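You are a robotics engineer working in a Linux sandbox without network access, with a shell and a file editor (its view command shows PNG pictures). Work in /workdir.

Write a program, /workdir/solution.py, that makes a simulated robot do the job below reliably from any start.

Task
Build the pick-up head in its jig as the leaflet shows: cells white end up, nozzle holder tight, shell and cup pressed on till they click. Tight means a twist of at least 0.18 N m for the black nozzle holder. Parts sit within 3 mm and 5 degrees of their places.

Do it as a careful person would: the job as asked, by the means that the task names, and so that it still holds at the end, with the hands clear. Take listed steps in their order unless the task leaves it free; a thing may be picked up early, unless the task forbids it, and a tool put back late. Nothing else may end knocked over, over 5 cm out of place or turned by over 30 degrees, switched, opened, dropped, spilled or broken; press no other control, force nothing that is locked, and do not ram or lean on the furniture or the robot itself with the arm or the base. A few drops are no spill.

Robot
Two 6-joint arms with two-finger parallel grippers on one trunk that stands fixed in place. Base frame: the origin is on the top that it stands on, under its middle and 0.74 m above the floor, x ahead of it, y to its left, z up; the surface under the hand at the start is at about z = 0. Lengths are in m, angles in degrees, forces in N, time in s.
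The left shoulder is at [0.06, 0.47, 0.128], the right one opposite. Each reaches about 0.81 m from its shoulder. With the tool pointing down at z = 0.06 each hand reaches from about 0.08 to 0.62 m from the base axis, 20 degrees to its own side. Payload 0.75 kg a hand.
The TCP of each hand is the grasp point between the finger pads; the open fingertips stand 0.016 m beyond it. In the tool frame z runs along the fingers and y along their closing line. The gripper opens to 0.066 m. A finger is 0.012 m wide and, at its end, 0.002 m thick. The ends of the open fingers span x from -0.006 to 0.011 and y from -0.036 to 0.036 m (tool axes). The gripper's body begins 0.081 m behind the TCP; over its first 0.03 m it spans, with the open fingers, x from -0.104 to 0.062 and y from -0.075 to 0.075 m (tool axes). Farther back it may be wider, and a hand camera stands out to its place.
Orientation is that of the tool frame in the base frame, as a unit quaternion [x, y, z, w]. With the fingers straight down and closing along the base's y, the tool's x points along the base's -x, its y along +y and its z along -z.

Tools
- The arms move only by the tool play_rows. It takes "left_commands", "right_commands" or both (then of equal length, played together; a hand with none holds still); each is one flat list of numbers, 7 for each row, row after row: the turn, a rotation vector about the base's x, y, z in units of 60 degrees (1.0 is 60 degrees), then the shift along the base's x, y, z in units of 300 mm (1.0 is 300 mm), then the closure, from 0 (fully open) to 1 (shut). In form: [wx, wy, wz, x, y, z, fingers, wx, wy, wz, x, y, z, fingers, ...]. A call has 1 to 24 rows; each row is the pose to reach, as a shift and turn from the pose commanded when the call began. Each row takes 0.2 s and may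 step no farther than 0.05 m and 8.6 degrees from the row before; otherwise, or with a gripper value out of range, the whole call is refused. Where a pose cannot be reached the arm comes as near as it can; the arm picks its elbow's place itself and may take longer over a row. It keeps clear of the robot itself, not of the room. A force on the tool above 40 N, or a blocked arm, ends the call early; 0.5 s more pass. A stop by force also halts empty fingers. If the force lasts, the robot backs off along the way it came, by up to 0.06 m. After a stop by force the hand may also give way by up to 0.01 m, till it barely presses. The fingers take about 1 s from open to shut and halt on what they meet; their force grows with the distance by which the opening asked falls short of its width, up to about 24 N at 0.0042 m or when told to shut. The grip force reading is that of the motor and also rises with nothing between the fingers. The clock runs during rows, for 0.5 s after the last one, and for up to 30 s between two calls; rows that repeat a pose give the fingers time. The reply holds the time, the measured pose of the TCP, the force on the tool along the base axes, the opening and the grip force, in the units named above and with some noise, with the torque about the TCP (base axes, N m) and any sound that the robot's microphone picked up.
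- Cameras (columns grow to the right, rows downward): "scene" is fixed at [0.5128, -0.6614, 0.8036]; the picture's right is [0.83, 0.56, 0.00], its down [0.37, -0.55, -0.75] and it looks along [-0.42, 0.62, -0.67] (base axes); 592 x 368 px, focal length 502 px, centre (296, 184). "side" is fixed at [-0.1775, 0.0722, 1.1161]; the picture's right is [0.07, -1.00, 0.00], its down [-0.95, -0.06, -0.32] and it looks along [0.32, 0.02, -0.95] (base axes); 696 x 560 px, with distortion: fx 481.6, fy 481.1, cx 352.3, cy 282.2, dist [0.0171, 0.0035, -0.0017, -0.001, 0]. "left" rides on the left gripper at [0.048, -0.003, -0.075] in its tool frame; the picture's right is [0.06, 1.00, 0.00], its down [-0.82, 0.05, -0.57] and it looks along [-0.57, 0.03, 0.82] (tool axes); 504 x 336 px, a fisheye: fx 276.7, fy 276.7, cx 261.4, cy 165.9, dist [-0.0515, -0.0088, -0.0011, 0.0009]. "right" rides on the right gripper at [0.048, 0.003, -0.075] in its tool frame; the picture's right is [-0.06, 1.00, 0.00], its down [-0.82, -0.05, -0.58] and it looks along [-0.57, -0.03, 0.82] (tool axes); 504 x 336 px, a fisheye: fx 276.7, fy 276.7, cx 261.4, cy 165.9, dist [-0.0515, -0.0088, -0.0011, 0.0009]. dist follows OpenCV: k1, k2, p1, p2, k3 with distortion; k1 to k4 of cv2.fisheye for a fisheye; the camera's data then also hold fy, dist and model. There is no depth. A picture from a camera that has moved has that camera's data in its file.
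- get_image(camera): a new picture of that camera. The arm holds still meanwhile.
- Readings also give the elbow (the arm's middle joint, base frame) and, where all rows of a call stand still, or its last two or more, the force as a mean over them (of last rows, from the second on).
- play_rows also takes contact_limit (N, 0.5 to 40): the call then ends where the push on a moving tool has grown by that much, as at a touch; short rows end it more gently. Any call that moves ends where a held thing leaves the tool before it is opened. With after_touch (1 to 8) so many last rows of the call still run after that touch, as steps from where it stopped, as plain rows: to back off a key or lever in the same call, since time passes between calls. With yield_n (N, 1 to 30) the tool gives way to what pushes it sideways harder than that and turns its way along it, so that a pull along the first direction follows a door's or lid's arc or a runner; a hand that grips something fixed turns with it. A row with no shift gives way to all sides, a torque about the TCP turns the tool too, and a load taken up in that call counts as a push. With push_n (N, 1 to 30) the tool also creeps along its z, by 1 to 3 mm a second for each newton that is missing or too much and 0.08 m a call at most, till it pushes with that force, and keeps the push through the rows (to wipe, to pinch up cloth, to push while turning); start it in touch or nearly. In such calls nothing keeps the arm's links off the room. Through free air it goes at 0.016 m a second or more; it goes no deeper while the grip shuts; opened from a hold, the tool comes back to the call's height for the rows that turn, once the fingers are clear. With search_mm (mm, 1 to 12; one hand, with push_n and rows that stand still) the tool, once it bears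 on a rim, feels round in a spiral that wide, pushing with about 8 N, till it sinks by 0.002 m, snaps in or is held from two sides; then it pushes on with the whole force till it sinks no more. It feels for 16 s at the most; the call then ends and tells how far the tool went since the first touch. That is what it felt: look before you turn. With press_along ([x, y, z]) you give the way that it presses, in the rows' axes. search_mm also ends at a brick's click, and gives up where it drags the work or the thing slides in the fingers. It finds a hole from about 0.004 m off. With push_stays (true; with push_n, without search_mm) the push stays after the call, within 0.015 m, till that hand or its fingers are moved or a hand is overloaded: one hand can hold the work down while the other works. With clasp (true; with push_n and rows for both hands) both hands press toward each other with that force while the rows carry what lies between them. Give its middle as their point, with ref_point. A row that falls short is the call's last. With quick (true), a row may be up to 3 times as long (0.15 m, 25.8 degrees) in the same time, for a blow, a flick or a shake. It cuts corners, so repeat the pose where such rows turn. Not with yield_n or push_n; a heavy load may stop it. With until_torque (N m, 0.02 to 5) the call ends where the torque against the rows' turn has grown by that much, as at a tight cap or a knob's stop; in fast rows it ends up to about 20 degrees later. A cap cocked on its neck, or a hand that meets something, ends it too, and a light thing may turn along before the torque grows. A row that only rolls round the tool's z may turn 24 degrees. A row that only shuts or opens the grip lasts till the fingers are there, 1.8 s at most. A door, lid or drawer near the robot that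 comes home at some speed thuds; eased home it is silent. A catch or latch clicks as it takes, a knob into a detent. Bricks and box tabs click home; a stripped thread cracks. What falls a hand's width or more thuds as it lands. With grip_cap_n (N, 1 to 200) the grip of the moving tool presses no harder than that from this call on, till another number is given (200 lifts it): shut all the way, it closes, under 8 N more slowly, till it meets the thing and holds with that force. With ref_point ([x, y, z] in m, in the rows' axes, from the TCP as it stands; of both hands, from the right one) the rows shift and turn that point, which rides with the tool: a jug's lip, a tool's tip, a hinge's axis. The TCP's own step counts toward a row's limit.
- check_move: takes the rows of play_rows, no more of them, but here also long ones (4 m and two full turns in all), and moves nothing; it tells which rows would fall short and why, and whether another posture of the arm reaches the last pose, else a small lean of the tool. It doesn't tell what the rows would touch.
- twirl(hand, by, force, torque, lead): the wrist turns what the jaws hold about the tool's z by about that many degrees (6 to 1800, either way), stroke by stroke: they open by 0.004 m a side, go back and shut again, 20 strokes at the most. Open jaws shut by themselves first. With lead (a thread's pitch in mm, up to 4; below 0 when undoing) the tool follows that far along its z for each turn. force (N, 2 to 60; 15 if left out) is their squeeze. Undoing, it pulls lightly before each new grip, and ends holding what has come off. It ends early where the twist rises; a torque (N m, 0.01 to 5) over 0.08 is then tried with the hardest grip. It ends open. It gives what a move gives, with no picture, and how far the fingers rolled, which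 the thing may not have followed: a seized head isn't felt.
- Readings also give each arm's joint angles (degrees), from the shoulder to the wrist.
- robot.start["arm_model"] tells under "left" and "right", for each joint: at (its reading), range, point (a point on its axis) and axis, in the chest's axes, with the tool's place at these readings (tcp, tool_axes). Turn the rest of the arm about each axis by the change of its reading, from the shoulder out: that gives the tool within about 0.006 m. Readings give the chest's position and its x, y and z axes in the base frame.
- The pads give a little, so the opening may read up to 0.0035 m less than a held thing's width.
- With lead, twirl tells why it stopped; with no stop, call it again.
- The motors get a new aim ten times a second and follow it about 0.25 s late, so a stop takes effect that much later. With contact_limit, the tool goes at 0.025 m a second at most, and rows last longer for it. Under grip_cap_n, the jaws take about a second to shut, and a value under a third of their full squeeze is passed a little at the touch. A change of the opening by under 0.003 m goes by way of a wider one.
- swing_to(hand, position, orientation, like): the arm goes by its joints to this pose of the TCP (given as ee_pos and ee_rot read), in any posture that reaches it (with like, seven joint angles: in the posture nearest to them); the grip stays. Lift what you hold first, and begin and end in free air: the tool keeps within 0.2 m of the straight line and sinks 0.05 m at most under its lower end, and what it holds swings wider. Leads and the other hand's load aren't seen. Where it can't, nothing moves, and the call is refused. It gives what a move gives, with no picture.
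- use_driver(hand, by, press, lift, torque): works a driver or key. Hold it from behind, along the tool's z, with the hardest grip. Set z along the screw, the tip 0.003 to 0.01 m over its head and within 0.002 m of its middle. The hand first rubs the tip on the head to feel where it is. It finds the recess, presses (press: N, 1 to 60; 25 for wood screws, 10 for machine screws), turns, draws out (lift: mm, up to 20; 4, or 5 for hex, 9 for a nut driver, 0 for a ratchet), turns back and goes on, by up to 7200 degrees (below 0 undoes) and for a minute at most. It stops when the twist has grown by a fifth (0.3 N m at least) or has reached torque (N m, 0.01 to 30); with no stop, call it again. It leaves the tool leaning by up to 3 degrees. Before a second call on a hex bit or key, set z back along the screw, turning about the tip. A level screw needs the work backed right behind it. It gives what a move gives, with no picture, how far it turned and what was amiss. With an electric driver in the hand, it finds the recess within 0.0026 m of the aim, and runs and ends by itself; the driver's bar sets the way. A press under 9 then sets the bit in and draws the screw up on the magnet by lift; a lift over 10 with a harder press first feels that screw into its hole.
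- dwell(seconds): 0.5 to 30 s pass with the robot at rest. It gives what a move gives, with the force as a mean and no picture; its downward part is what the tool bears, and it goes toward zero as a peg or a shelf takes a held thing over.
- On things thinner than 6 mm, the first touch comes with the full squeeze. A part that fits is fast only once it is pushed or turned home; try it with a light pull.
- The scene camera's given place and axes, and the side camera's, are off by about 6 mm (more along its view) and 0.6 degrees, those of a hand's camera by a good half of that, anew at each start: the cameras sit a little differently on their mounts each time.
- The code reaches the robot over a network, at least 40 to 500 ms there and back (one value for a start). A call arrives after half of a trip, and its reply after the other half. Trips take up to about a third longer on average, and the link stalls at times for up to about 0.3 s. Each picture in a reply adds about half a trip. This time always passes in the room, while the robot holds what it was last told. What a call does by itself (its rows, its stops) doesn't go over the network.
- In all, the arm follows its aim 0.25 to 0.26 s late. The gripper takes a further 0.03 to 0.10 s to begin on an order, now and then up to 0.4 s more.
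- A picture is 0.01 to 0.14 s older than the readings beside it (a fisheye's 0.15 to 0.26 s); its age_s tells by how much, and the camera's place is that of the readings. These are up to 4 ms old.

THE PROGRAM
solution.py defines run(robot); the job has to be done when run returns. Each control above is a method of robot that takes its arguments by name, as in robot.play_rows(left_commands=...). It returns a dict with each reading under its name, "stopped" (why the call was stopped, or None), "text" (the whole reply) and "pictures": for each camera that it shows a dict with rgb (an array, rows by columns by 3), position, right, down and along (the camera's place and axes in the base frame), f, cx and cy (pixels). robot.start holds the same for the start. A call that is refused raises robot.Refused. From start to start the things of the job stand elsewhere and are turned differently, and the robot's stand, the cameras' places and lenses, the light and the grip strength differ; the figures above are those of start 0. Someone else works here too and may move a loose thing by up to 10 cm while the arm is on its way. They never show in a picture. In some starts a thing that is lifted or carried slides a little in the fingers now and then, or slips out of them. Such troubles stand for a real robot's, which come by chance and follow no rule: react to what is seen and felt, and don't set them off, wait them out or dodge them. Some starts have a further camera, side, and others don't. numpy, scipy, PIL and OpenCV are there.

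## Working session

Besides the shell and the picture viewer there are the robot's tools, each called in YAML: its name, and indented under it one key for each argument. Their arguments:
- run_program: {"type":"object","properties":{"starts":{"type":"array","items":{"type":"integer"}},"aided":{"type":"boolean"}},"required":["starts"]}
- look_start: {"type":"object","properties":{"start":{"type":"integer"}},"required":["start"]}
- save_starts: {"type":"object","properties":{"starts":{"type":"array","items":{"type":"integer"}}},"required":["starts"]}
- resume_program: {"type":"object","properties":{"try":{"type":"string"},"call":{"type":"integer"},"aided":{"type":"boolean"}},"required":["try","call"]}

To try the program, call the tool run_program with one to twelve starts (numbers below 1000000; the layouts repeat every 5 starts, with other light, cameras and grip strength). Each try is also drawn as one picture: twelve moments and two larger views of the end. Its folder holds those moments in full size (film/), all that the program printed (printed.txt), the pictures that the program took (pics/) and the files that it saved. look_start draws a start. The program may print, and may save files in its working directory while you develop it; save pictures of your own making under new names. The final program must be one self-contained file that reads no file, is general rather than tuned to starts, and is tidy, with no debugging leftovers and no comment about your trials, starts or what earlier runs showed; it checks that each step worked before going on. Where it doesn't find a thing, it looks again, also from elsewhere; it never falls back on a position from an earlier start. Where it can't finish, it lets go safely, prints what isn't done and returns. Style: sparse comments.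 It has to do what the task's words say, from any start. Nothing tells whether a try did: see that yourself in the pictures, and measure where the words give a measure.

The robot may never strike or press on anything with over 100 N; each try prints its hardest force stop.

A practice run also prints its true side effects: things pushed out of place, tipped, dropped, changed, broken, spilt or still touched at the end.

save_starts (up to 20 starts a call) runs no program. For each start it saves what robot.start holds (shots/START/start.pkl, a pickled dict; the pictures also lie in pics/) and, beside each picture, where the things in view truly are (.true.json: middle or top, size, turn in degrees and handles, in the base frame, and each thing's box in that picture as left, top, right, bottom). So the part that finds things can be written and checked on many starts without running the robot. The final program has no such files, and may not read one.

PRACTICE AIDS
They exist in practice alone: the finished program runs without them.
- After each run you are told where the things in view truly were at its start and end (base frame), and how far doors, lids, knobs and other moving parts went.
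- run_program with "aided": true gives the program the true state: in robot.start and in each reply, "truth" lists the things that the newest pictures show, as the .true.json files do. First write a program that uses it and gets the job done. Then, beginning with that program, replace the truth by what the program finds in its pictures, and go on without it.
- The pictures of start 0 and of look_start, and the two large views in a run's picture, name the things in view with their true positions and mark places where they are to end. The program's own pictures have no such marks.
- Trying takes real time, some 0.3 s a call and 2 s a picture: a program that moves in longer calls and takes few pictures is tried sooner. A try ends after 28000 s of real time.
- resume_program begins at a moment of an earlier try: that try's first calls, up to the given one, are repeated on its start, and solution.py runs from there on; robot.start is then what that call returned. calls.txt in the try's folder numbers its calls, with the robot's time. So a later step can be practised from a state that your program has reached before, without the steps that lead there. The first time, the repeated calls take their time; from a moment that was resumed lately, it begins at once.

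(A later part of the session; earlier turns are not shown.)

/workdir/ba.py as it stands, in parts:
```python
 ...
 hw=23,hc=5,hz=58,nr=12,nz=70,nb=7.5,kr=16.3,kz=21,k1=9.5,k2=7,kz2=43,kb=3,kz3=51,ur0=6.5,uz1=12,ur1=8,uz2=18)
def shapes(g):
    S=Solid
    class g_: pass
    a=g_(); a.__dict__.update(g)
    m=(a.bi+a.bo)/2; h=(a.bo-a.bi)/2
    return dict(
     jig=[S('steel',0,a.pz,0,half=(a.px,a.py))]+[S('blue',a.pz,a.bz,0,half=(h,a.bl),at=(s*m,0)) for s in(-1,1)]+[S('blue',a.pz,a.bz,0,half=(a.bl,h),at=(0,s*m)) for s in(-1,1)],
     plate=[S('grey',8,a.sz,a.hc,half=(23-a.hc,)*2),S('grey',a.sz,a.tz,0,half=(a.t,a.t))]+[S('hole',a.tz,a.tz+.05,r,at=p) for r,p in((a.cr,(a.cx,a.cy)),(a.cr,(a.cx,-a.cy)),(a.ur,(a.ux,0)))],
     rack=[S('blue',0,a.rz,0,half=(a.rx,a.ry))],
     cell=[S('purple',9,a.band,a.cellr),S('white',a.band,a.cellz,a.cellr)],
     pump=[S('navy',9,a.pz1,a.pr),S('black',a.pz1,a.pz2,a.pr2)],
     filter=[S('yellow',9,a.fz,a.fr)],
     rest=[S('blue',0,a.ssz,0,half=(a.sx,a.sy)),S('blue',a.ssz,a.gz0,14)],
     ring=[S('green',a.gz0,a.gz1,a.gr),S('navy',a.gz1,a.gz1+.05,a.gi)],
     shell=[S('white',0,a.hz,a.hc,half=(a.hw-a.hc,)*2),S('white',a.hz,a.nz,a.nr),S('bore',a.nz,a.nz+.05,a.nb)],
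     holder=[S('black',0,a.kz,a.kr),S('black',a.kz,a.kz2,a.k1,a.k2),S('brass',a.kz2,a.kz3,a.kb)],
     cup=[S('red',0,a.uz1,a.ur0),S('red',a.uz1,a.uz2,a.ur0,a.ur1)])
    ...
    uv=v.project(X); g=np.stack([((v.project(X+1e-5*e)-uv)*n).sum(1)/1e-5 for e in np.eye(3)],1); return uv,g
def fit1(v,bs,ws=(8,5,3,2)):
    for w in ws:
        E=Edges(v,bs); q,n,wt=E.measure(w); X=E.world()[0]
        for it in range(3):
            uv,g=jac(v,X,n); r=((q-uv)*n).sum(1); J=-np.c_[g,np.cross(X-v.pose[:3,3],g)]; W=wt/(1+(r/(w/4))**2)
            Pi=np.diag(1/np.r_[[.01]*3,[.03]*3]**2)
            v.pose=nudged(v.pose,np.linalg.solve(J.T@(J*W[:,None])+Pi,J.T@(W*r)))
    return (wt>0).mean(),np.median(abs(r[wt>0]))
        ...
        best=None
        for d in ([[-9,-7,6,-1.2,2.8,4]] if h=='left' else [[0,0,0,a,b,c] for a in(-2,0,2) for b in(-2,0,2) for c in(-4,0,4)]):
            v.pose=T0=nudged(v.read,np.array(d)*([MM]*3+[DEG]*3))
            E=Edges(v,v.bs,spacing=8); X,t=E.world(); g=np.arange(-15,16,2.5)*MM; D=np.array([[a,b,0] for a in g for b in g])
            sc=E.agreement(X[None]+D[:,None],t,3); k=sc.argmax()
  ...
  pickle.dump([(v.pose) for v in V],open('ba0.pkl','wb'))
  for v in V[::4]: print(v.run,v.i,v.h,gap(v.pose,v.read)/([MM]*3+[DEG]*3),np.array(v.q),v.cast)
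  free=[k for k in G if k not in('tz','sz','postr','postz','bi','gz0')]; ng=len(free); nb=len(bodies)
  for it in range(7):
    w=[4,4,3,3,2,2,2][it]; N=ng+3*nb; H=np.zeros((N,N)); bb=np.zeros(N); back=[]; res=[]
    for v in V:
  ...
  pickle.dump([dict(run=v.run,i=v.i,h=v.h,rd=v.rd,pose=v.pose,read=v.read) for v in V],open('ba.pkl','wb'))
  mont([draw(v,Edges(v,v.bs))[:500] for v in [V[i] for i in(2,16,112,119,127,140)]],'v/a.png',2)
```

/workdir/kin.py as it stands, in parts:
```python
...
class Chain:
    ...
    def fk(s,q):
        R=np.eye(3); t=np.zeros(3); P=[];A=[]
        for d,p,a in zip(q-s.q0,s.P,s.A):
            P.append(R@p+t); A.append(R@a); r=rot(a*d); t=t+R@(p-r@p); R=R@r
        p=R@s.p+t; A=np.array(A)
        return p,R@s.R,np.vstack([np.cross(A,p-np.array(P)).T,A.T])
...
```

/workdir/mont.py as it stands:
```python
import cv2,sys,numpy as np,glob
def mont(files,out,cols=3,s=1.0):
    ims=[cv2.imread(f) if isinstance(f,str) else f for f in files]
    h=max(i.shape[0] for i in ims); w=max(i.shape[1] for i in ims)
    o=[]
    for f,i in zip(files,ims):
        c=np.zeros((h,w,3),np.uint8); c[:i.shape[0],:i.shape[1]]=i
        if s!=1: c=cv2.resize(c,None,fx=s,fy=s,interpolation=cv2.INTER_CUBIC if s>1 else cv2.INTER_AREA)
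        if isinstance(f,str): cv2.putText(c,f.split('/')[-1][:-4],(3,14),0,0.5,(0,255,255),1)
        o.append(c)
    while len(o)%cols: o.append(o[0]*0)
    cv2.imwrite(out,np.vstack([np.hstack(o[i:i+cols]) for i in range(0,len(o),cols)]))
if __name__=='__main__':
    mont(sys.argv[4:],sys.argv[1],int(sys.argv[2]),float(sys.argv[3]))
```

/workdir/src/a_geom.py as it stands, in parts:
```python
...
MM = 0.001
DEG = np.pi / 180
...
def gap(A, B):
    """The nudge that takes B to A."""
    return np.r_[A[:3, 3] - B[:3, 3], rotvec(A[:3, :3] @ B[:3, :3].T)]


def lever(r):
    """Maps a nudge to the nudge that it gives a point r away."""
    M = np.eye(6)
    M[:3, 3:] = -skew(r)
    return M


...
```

View /workdir/v/a.png

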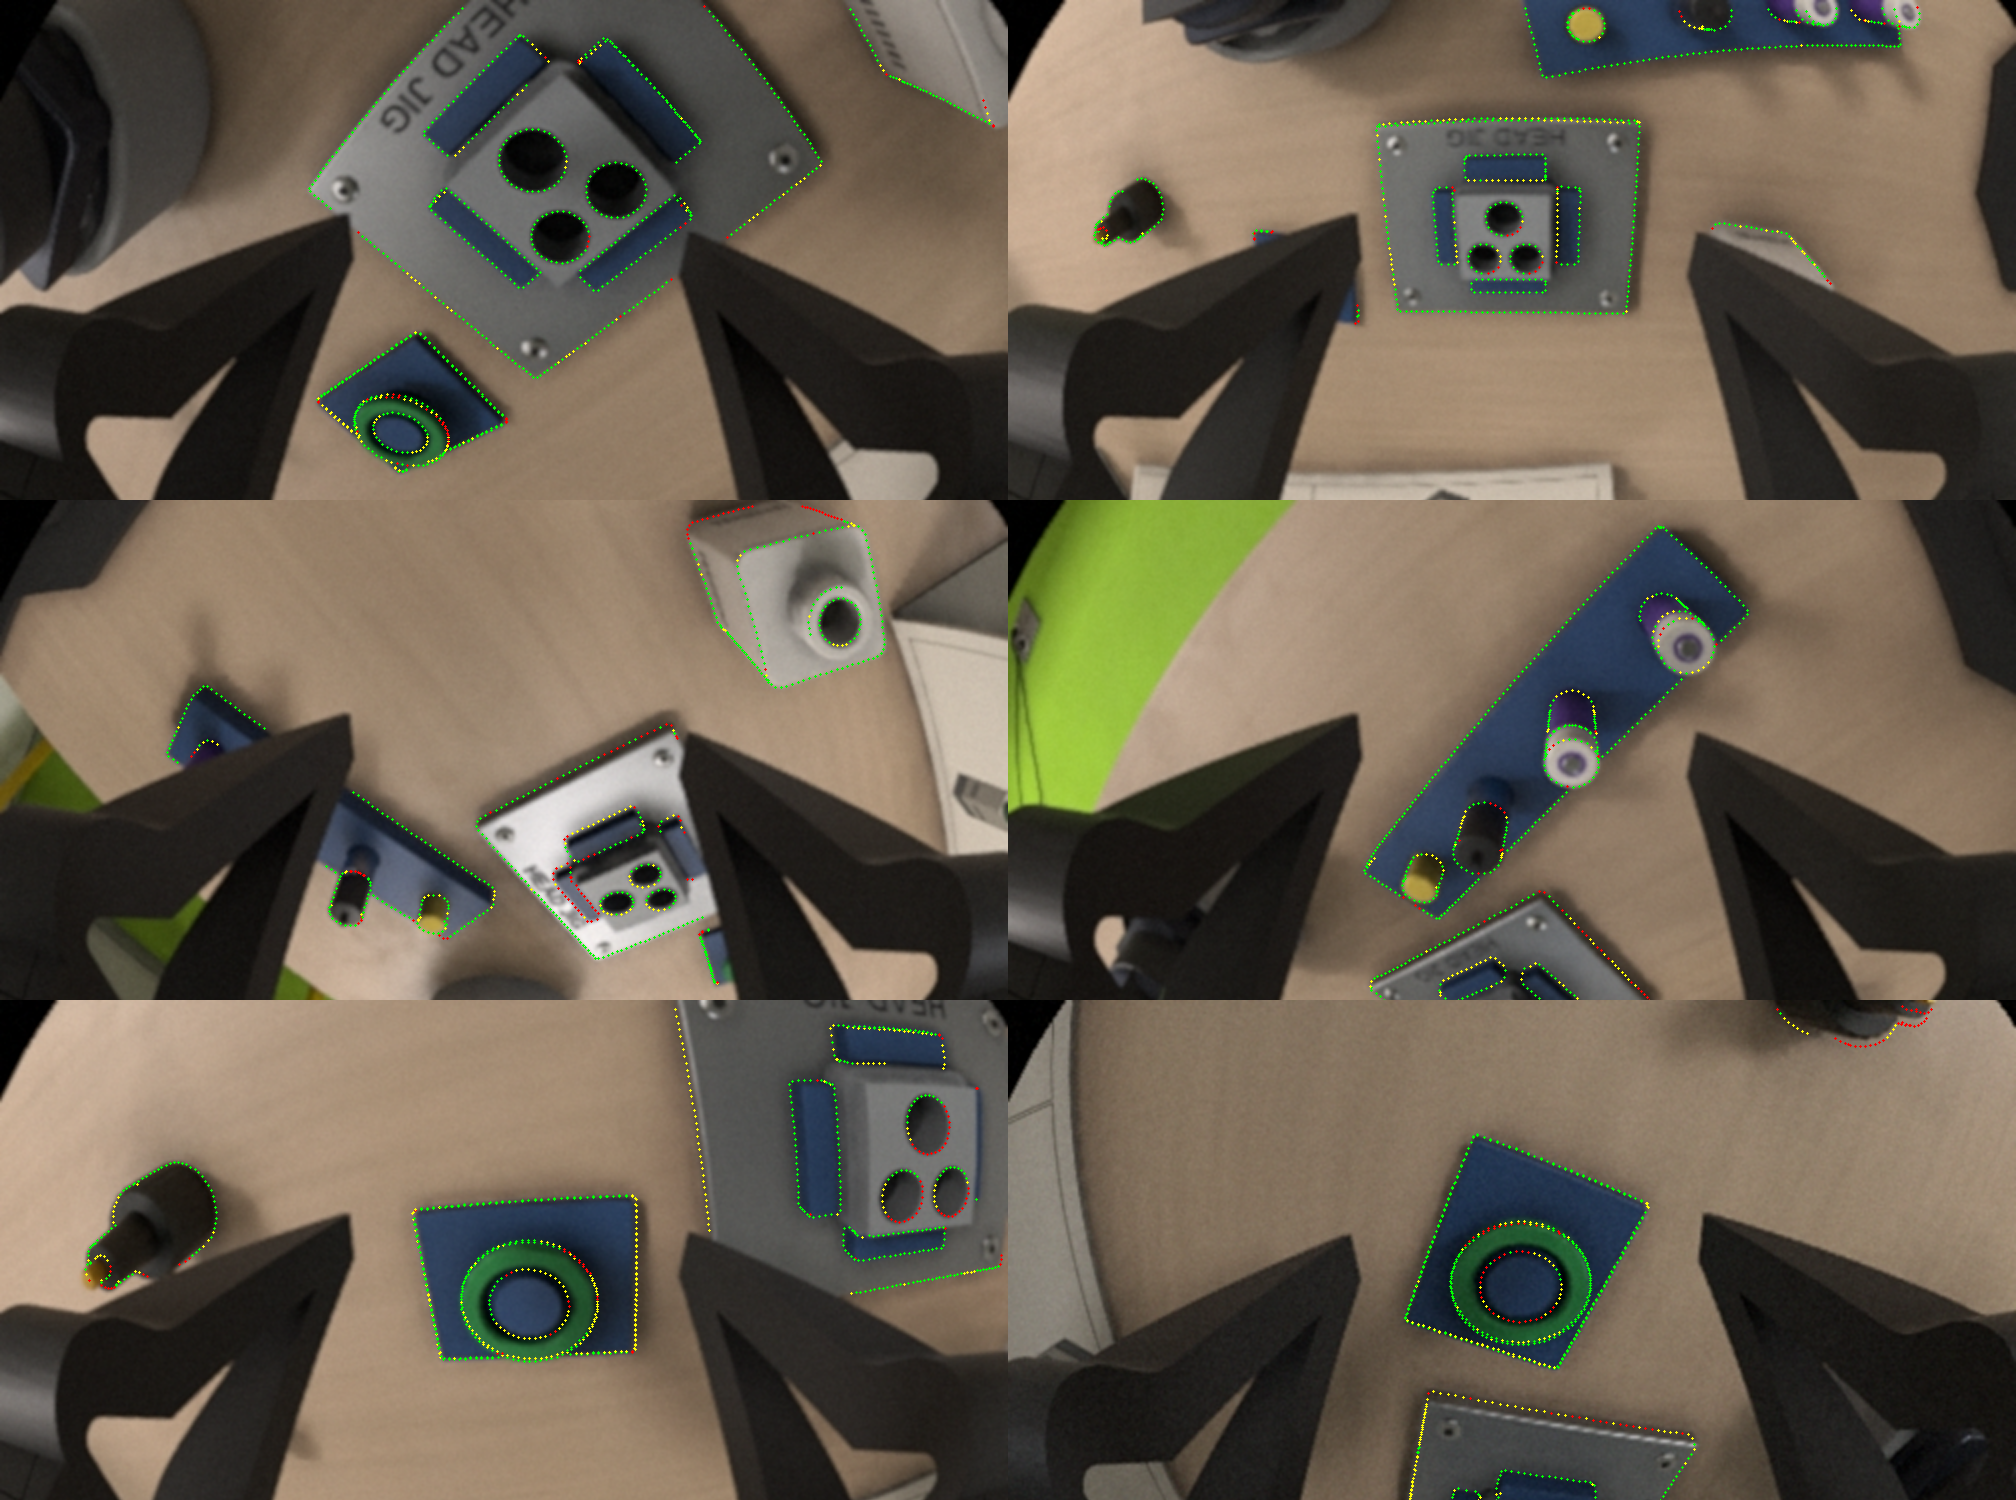

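```bash
cd /workdir; python3 - <<'E'
s=open('ba.py').read()
s=s.replace("def shapes(g):","G.update(px=50,py=60,bo=33.4,bl=18,t=20.2,cx=9.7,cy=9.5,cellr=7.3,band=40,cellz=49.5,pr=7.8,pz1=27,pr2=7.6,pz2=47,fr=7.1,hz=56,nr=11.8,nb=7.2,kz=21.5,k1=8.8,k2=7,kz2=44,kb=3.3,ur0=7,uz1=12,gi=12.5,ssz=3)\ndef shapes(g):")
s=s.replace("S('navy',a.gz1,a.gz1+.05,a.gi)","S('hole',a.gz1,a.gz1+.05,a.gi),S('blue',a.gz1+.05,a.gz1+.1,a.postr)")
s=s.replace("[[-9,-7,6,-1.2,2.8,4]] if h=='left' else [[0,0,0,a,b,c] for a in(-2,0,2) for b in(-2,0,2) for c in(-4,0,4)]","[[-8,1,z,-3.9,2.9,3.4] for z in (3,9,15)] if h=='left' else [[0,0,z,0,1.5,-1.5] for z in(-3,2,7)]")
s=s.replace("np.arange(-15,16,2.5)","np.arange(-6,7,1.5)").replace("ws=(8,5,3,2)","ws=(5,3,2,2)")
s=s.replace("('tz','sz','postr','postz','bi','gz0')","('sz','postz','bi','gz0','gz1','rz','nz','fz','uz2','pz','kz3')")
s=s.replace("[4,4,3,3,2,2,2]","[3,3,2,2,2,2,2]").replace("for v in V[::4]: print","for v in []: print")
s=s.replace("(2,16,112,119,127,140)","(115,117,124,131,137,128)")
open('ba.py','w').write(s)
E
time python3 ba.py
```

```text
0.4133475869811344
0.30677007138396595
0.28902553021566474
0.282103076572388
0.2774856239504955
0.272565290326426
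0.26854422687896573
{'px': 49.37, 'py': 59.45, 'pz': 8.0, 'bi': 23.6, 'bo': 33.27, 'bl': 17.89, 'bz': 16.23, 't': 20.2, 'tz': 27.63, 'sz': 21.0, 'cx': 9.8, 'cy': 9.47, 'cr': 7.26, 'ux': -9.4, 'ur': 7.98, 'rx': 89.99, 'ry': 19.83, 'rz': 13.0, 'cellr': 7.41, 'band': 39.53, 'cellz': 49.19, 'pr': 7.67, 'pz1': 26.62, 'pr2': 7.64, 'pz2': 46.01, 'fr': 7.0, 'fz': 24.0, 'sx': 29.75, 'sy': 24.96, 'ssz': 4.02, 'postr': 9.05, 'postz': 16.0, 'gr': 17.68, 'gi': 12.71, 'gz0': 12.0, 'gz1': 17.0, 'hw': 22.81, 'hc': 4.46, 'hz': 56.11, 'nr': 12.77, 'nz': 70.0, 'nb': 7.16, 'kr': 15.94, 'kz': 21.93, 'k1': 8.58, 'k2': 7.24, 'kz2': 44.16, 'kb': 3.34, 'kz3': 51.0, 'ur0': 7.16, 'uz1': 9.18, 'ur1': 8.73, 'uz2': 18.0}
jig [ 0.1   0.11 -0.01]
plate [ 0.07  0.04 -0.03]
rack [-0.15  0.03 -0.02]
cell [ 0.2  -0.04  0.  ]
cell [-0.17 -0.03  0.  ]
pump [-0.02  0.07  0.  ]
filter [ 0.04 -0.    0.  ]
rest [ 0.09 -0.21 -0.07]
ring [-0.14  0.16 -0.  ]
holder [ 0.04 -0.05 -0.  ]
cup [ 0.01 -0.07  0.  ]
shell [-0.07  0.01  0.03]
shell [-0.   -0.03  0.  ]
real	1m31.116s
user	2m28.724s
sys	0m0.919s
```

View /workdir/v/a.png

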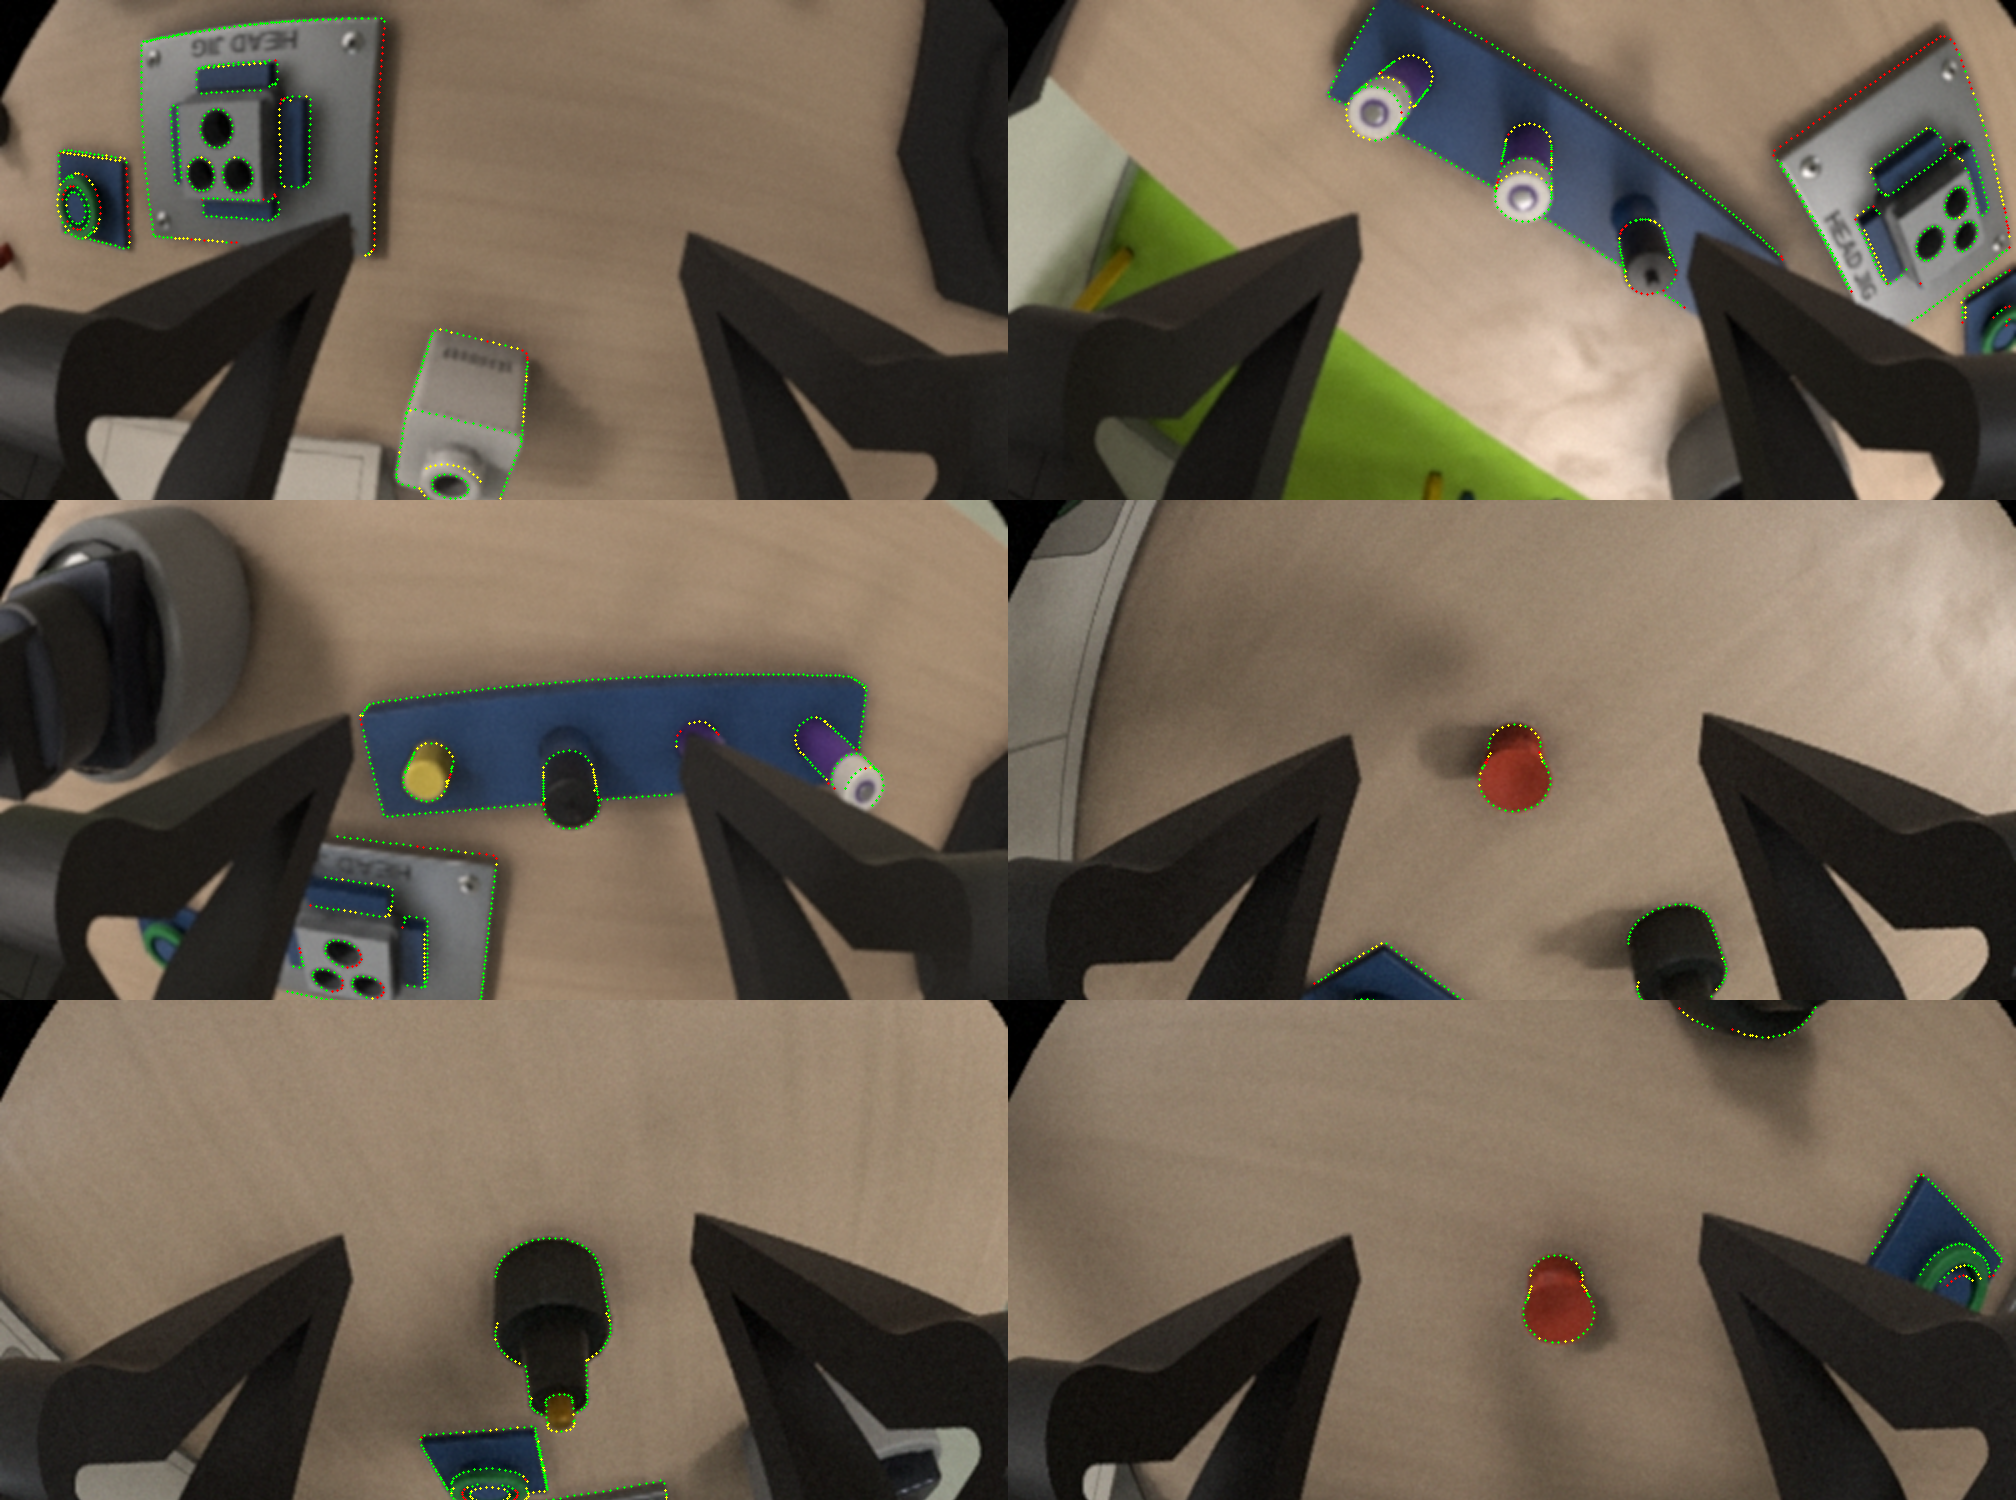

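```bash
cd /workdir; cat > errm.py <<'E'
import pickle
exec(open('src/a_geom.py').read())
from kin import Chain
np.set_printoptions(suppress=True,precision=2,linewidth=200)
V=pickle.load(open('ba.pkl','rb')); st=pickle.load(open('shots/0/start.pkl','rb')); U=np.array([MM]*3+[DEG]*3)
for h,runs in(('left',('004_start0','005_start0')),('left',('004_start5',)),('right',('005_start0',))):
    C=Chain(st,h); A=[];b=[];Q=[];Js=[]
    for v in V:
        if v['h']!=h or v['run'] not in runs: continue
        q=np.radians(v['rd'][h+'_joint angles'])[C.use]; p,R,J=C.fk(q); J=lever(v['read'][:3,3]-p)@J
        M=np.zeros((6,6)); M[:3,:3]=R; M[3:,3:]=R
        A.append(np.c_[J*DEG,M*U,np.eye(6)[:,:3]*MM]/U[:,None]); b.append(gap(v['pose'],v['read'])/U); Q.append(np.degrees(q)); Js.append(J)
    A=np.array(A);b=np.array(b);Q=np.array(Q); w=np.array([1,1,1,2.5,2.5,2.5])
    sig=np.r_[[3]*6,3,3,5,.3,.3,.3,2,2,2]
    x=np.linalg.lstsq(np.r_[(A*w[:,None]).reshape(-1,15),np.diag(1/sig)],np.r_[(b*w).ravel(),np.zeros(15)],rcond=None)[0]
    r=b-A@x; print(h,runs,x,'\n res',r.std(0))
    if len(runs)==2 or h=='right':
      for q,ri,J,bi in list(zip(Q,r,Js,b))[::2 if h=='left' else 1]: print(q,bi,ri)
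E
python3 errm.py
```

```text
left ('004_start0', '005_start0') [-0.89 -0.55  0.02  3.92 -2.18  1.18  1.8   0.82 -6.27  0.02 -0.27 -0.02 -5.    5.32  1.43] 
 res [0.44 0.35 0.59 0.11 0.15 0.07]
[ 82.2   9.8 103.9  -0.1  66.8  25.2] [-8.61  1.03 10.91 -3.42  3.18  3.68] [ 0.5   0.13  0.25 -0.02  0.14  0.02]
[ 77.1  13.2 104.    0.2  63.2  24.2] [-8.18  0.74 10.29 -3.71  2.9   3.86] [ 0.19  0.39 -0.41 -0.08  0.27 -0.03]
[ 75.6   3.7 110.   -0.2  67.   18. ] [-9.23  0.79  9.6  -3.75  2.6   3.61] [-0.13 -0.01 -0.23  0.   -0.06 -0.04]
[ 81.2   3.3 101.1  -0.1  77.1  50.6] [-8.23  1.   12.4  -3.47  3.14  3.07] [ 1.16  0.59  0.24 -0.06  0.06  0.02]
[ 81.4   3.7 101.2  -0.3  76.   43.6] [-7.9   1.13 11.93 -3.49  3.34  3.17] [ 1.55  0.39  0.2  -0.07  0.22  0.09]
[ 82.2   7.4 107.2  -0.4  65.   50.4] [-9.41 -0.47 13.03 -3.22  3.01  3.64] [-0.29 -0.27  0.92  0.11  0.06 -0.06]
[86.3  6.6 96.  -0.7 79.5 85. ] [-8.89 -0.36 14.79 -2.88  3.12  2.96] [ 0.16 -0.05  0.75  0.11 -0.21  0.06]
[ 83.3   4.4 101.9  -0.6  75.1  82. ] [-9.1  -1.08 14.29 -2.98  2.97  3.17] [-0.16 -0.36  0.52  0.18 -0.16  0.01]
[84.   2.7 99.1 -1.1 79.4 77.3] [-9.27 -0.41 14.39 -2.99  3.05  2.96] [ 0.16 -0.35  0.84  0.17 -0.19  0.11]
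[ 75.3   4.8 101.6   0.4  74.6 -24.1] [-8.38  2.69  7.82 -3.76  2.83  3.28] [-0.46 -0.08 -0.07  0.06 -0.16  0.06]
[ 73.5   4.3 107.6   0.8  68.8 -20.1] [-8.71  2.54  7.89 -3.81  2.61  3.61] [-0.64  0.2  -0.17  0.06 -0.12  0.03]
[ 78.9   2.5 106.3   0.   71.1  -5.3] [-8.79  2.22  8.73 -3.66  3.07  3.37] [ 0.16 -0.14  0.12 -0.02 -0.04  0.02]
[ 74.2  -2.9 106.8   0.7  77.  -47.6] [-7.4   2.99  7.09 -3.73  2.98  3.1 ] [ 0.16 -0.12  0.15  0.11 -0.09  0.04]
[ 75.3  14.4 101.    0.3  66.2 -36.1] [-7.36  2.67  7.65 -3.73  2.85  3.76] [-0.44 -0.15 -0.19  0.01  0.03 -0.02]
[ 75.5   1.8 109.5   0.2  70.1 -37.1] [-8.19  3.    7.35 -3.77  2.81  3.49] [-0.36  0.07  0.12 -0.01 -0.14 -0.04]
[ 81.4   5.8 109.1  -0.3  65.3  28.6] [-9.17  0.44 10.52 -3.46  3.04  3.65] [ 0.23 -0.26 -0.08 -0.02  0.08 -0.07]
[ 75.5  10.3 106.3   0.3  63.8  15.8] [-9.02  0.96  9.48 -3.74  2.63  3.88] [-0.57  0.24 -0.59 -0.01  0.04  0.03]
[ 77.7   5.2 102.6   0.2  72.8  19.3] [-8.45  1.54  9.82 -3.71  2.98  3.43] [ 0.55  0.25 -0.39 -0.04  0.05  0.14]
[78.1  8.7 99.2  0.1 73.1 18.2] [-9.48  1.57  9.7  -3.59  2.64  3.33] [-0.74  0.21 -0.56  0.07 -0.31  0.03]
[ 77.2  11.9 105.9   0.   62.1  17.1] [-8.4   0.83  9.58 -3.75  2.89  3.9 ] [ 0.11  0.08 -0.58 -0.1   0.23 -0.02]
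[ 79.   12.  106.1   0.   62.   18.9] [-8.67  0.58 10.07 -3.58  2.89  3.86] [-0.02 -0.17 -0.19 -0.02  0.14 -0.07]
[ 78.1  11.6 107.3   0.   61.8  18. ] [-8.69  0.52  9.97 -3.64  2.82  3.91] [-0.01 -0.07 -0.13 -0.04  0.15 -0.07]
[ 78.2  13.1 104.4   0.   62.7  18.1] [-8.09  0.68  9.85 -3.73  3.    3.88] [ 0.44 -0.07 -0.41 -0.13  0.28 -0.02]
[ 78.2  12.4 105.6   0.   63.3  18. ] [-8.36  0.7   9.94 -3.68  2.92  3.92] [ 0.27  0.05 -0.17 -0.09  0.23 -0.01]
[ 78.1  12.6 106.2   0.   60.8  18. ] [-8.53  0.59 10.13 -3.67  2.88  3.89] [ 0.02 -0.09 -0.11 -0.07  0.19 -0.08]
[ 77.2   5.2 108.9   0.1  65.5  15.4] [-9.07  1.1   9.43 -3.69  2.79  3.66] [-0.09  0.02 -0.47 -0.01  0.01 -0.04]
[ 75.3   6.7 109.    0.1  65.8  15.4] [-8.94  0.63  9.48 -3.79  2.55  3.75] [-0.14 -0.06 -0.29 -0.04 -0.03 -0.04]
[ 75.4   4.6 111.    0.1  66.1  15.4] [-9.04  0.76  9.47 -3.75  2.59  3.74] [-0.06  0.08 -0.19 -0.01  0.   -0.04]
[ 75.4   4.9 109.    2.   65.9  15.3] [-8.93  0.89  9.5  -3.73  2.56  3.72] [-0.3   0.06 -0.64 -0.01 -0.08 -0.03]
[ 75.5   5.1 109.    0.   67.6  15.4] [-8.9   0.99  9.42 -3.77  2.67  3.65] [ 0.05  0.17 -0.27 -0.02  0.04 -0.04]
[ 75.5   5.2 109.    0.1  65.7  17.2] [-9.17  0.95  9.43 -3.77  2.63  3.68] [-0.27  0.1  -0.54 -0.02 -0.03 -0.02]
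[ 63.5 -13.2 124.8   0.9  69.4 -66.7] [-6.5   3.29  4.84 -4.25  2.51  3.53] [ 0.64  0.8  -1.57 -0.04  0.29 -0.04]
[ 69.5 -15.1 126.1   0.   69.   24.4] [-11.43  -0.29   9.72  -3.7    2.     3.75] [-1.4  -0.12  0.26  0.32 -0.3   0.26]
[ 71.6 -26.7 140.   -5.5  47.6  14.6] [-11.54   2.02   8.89  -3.91   2.89   3.35] [-0.47 -0.18  0.41  0.26  0.02 -0.02]
[ 96.6 -14.9 130.2   0.   65.    6.3] [-11.83   3.28   8.22  -2.88   3.72   3.77] [-0.14  0.05  0.01 -0.33 -0.12  0.01]
[100.7 -10.6 126.7  -0.9  65.  100.7] [-11.09  -1.05  14.99  -2.06   3.69   3.81] [ 0.04 -0.57  1.67 -0.02  0.01  0.04]
[ 93.5  -5.6 123.1   0.1  62.9   3.7] [-10.75   2.5    8.69  -2.88   3.59   3.79] [-0.   -0.31  0.19 -0.12 -0.05 -0.11]
[ 97.3  -1.2 118.2  -0.8  63.9  97.3] [-10.52  -1.26  15.1   -2.32   3.45   3.78] [-0.48 -0.31  1.39 -0.05 -0.08 -0.05]
[77.3 31.  79.6  0.2 70.6  7.2] [-7.23  1.61 10.25 -3.88  2.97  3.48] [-0.24  0.29 -0.22 -0.18  0.09  0.01]
left ('004_start5',) [-0.82 -0.89  0.51  3.93 -2.43  0.88  1.39 -1.49 -3.35  0.2   0.33  0.   -3.21  4.07  1.26] 
 res [0.56 0.33 0.47 0.13 0.24 0.07]
right ('005_start0',) [-0.4  -0.14  0.25  1.07 -0.    0.73 -0.37  0.76 -0.38 -0.08  0.04 -0.    0.2   0.31 -0.5 ] 
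 res [0.86 0.51 1.07 0.35 0.34 0.13]
[ 67.9   5.2 117.8  -0.7  57.6  48.2] [ 1.57  0.68  0.12  0.48  1.35 -1.47] [ 1.81 -0.52 -0.12  0.17  0.43  0.24]
[ 65.8   5.2 117.9  -0.3  57.3   6.2] [-3.38  1.74  1.46 -0.3   0.26 -1.91] [-1.76  1.27  1.64 -0.58 -0.69 -0.19]
[ 62.6   5.2 117.7   0.6  57.6 -37.6] [-3.2  -1.2  -3.81  1.17  0.38 -1.49] [-0.95 -0.29 -3.12  0.9  -0.54  0.22]
[ 61.5   7.3 114.3   0.7  59.1 -78.9] [-1.32 -2.09 -0.81  0.04  0.96 -1.68] [ 0.4   0.27  0.22 -0.2   0.09  0.01]
[ 59.9  -2.7 133.1  13.5  32.1 -30.7] [-1.23 -0.59 -0.18  0.41  1.28 -1.62] [ 0.58 -0.25  0.09  0.08  0.2   0.14]
[ 76.5   0.  115.2   0.8  65.6 -63.9] [-0.99 -1.72 -0.23 -0.42  1.18 -1.61] [ 0.57  0.48  0.85 -0.45  0.2  -0.03]
[ 78.5  -0.6 116.5   0.5  64.9 -21.7] [-2.4  -0.67 -0.28 -0.07  0.95 -1.61] [-0.4   0.16  0.33 -0.1  -0.08 -0.01]
[ 81.4  -0.9 116.7   0.   64.7  21.2] [-1.59  0.01 -0.42  0.29  1.06 -1.69] [-0.17 -0.5  -0.35  0.24  0.   -0.1 ]
[ 83.7   0.4 114.8  -0.9  65.3  64. ] [-0.9   0.9  -0.64  0.24  0.74 -1.6 ] [-0.88 -0.25 -0.9   0.16 -0.29 -0.02]
[ 79.4 -10.4 137.5   0.   38.3  -0.5] [-1.89 -0.74 -0.07  0.13  1.21 -1.76] [-0.02 -0.4   0.34  0.06  0.09 -0.03]
[78.2 22.  90.5 -0.8 67.9 48.3] [ 0.51  1.59  0.29 -0.05  1.3  -1.72] [ 0.25  0.58 -0.14 -0.21  0.25 -0.18]
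[76.4 22.  91.9 -0.1 67.1  6.6] [-0.23 -0.4   0.61  0.09  1.54 -1.65] [ 0.68 -0.54  0.62 -0.03  0.49 -0.09]
[ 74.3  21.9  91.4   0.5  67.4 -35.8] [-1.33 -1.18 -0.14 -0.02  0.87 -1.41] [-0.06  0.08  0.41 -0.12 -0.16  0.14]
```

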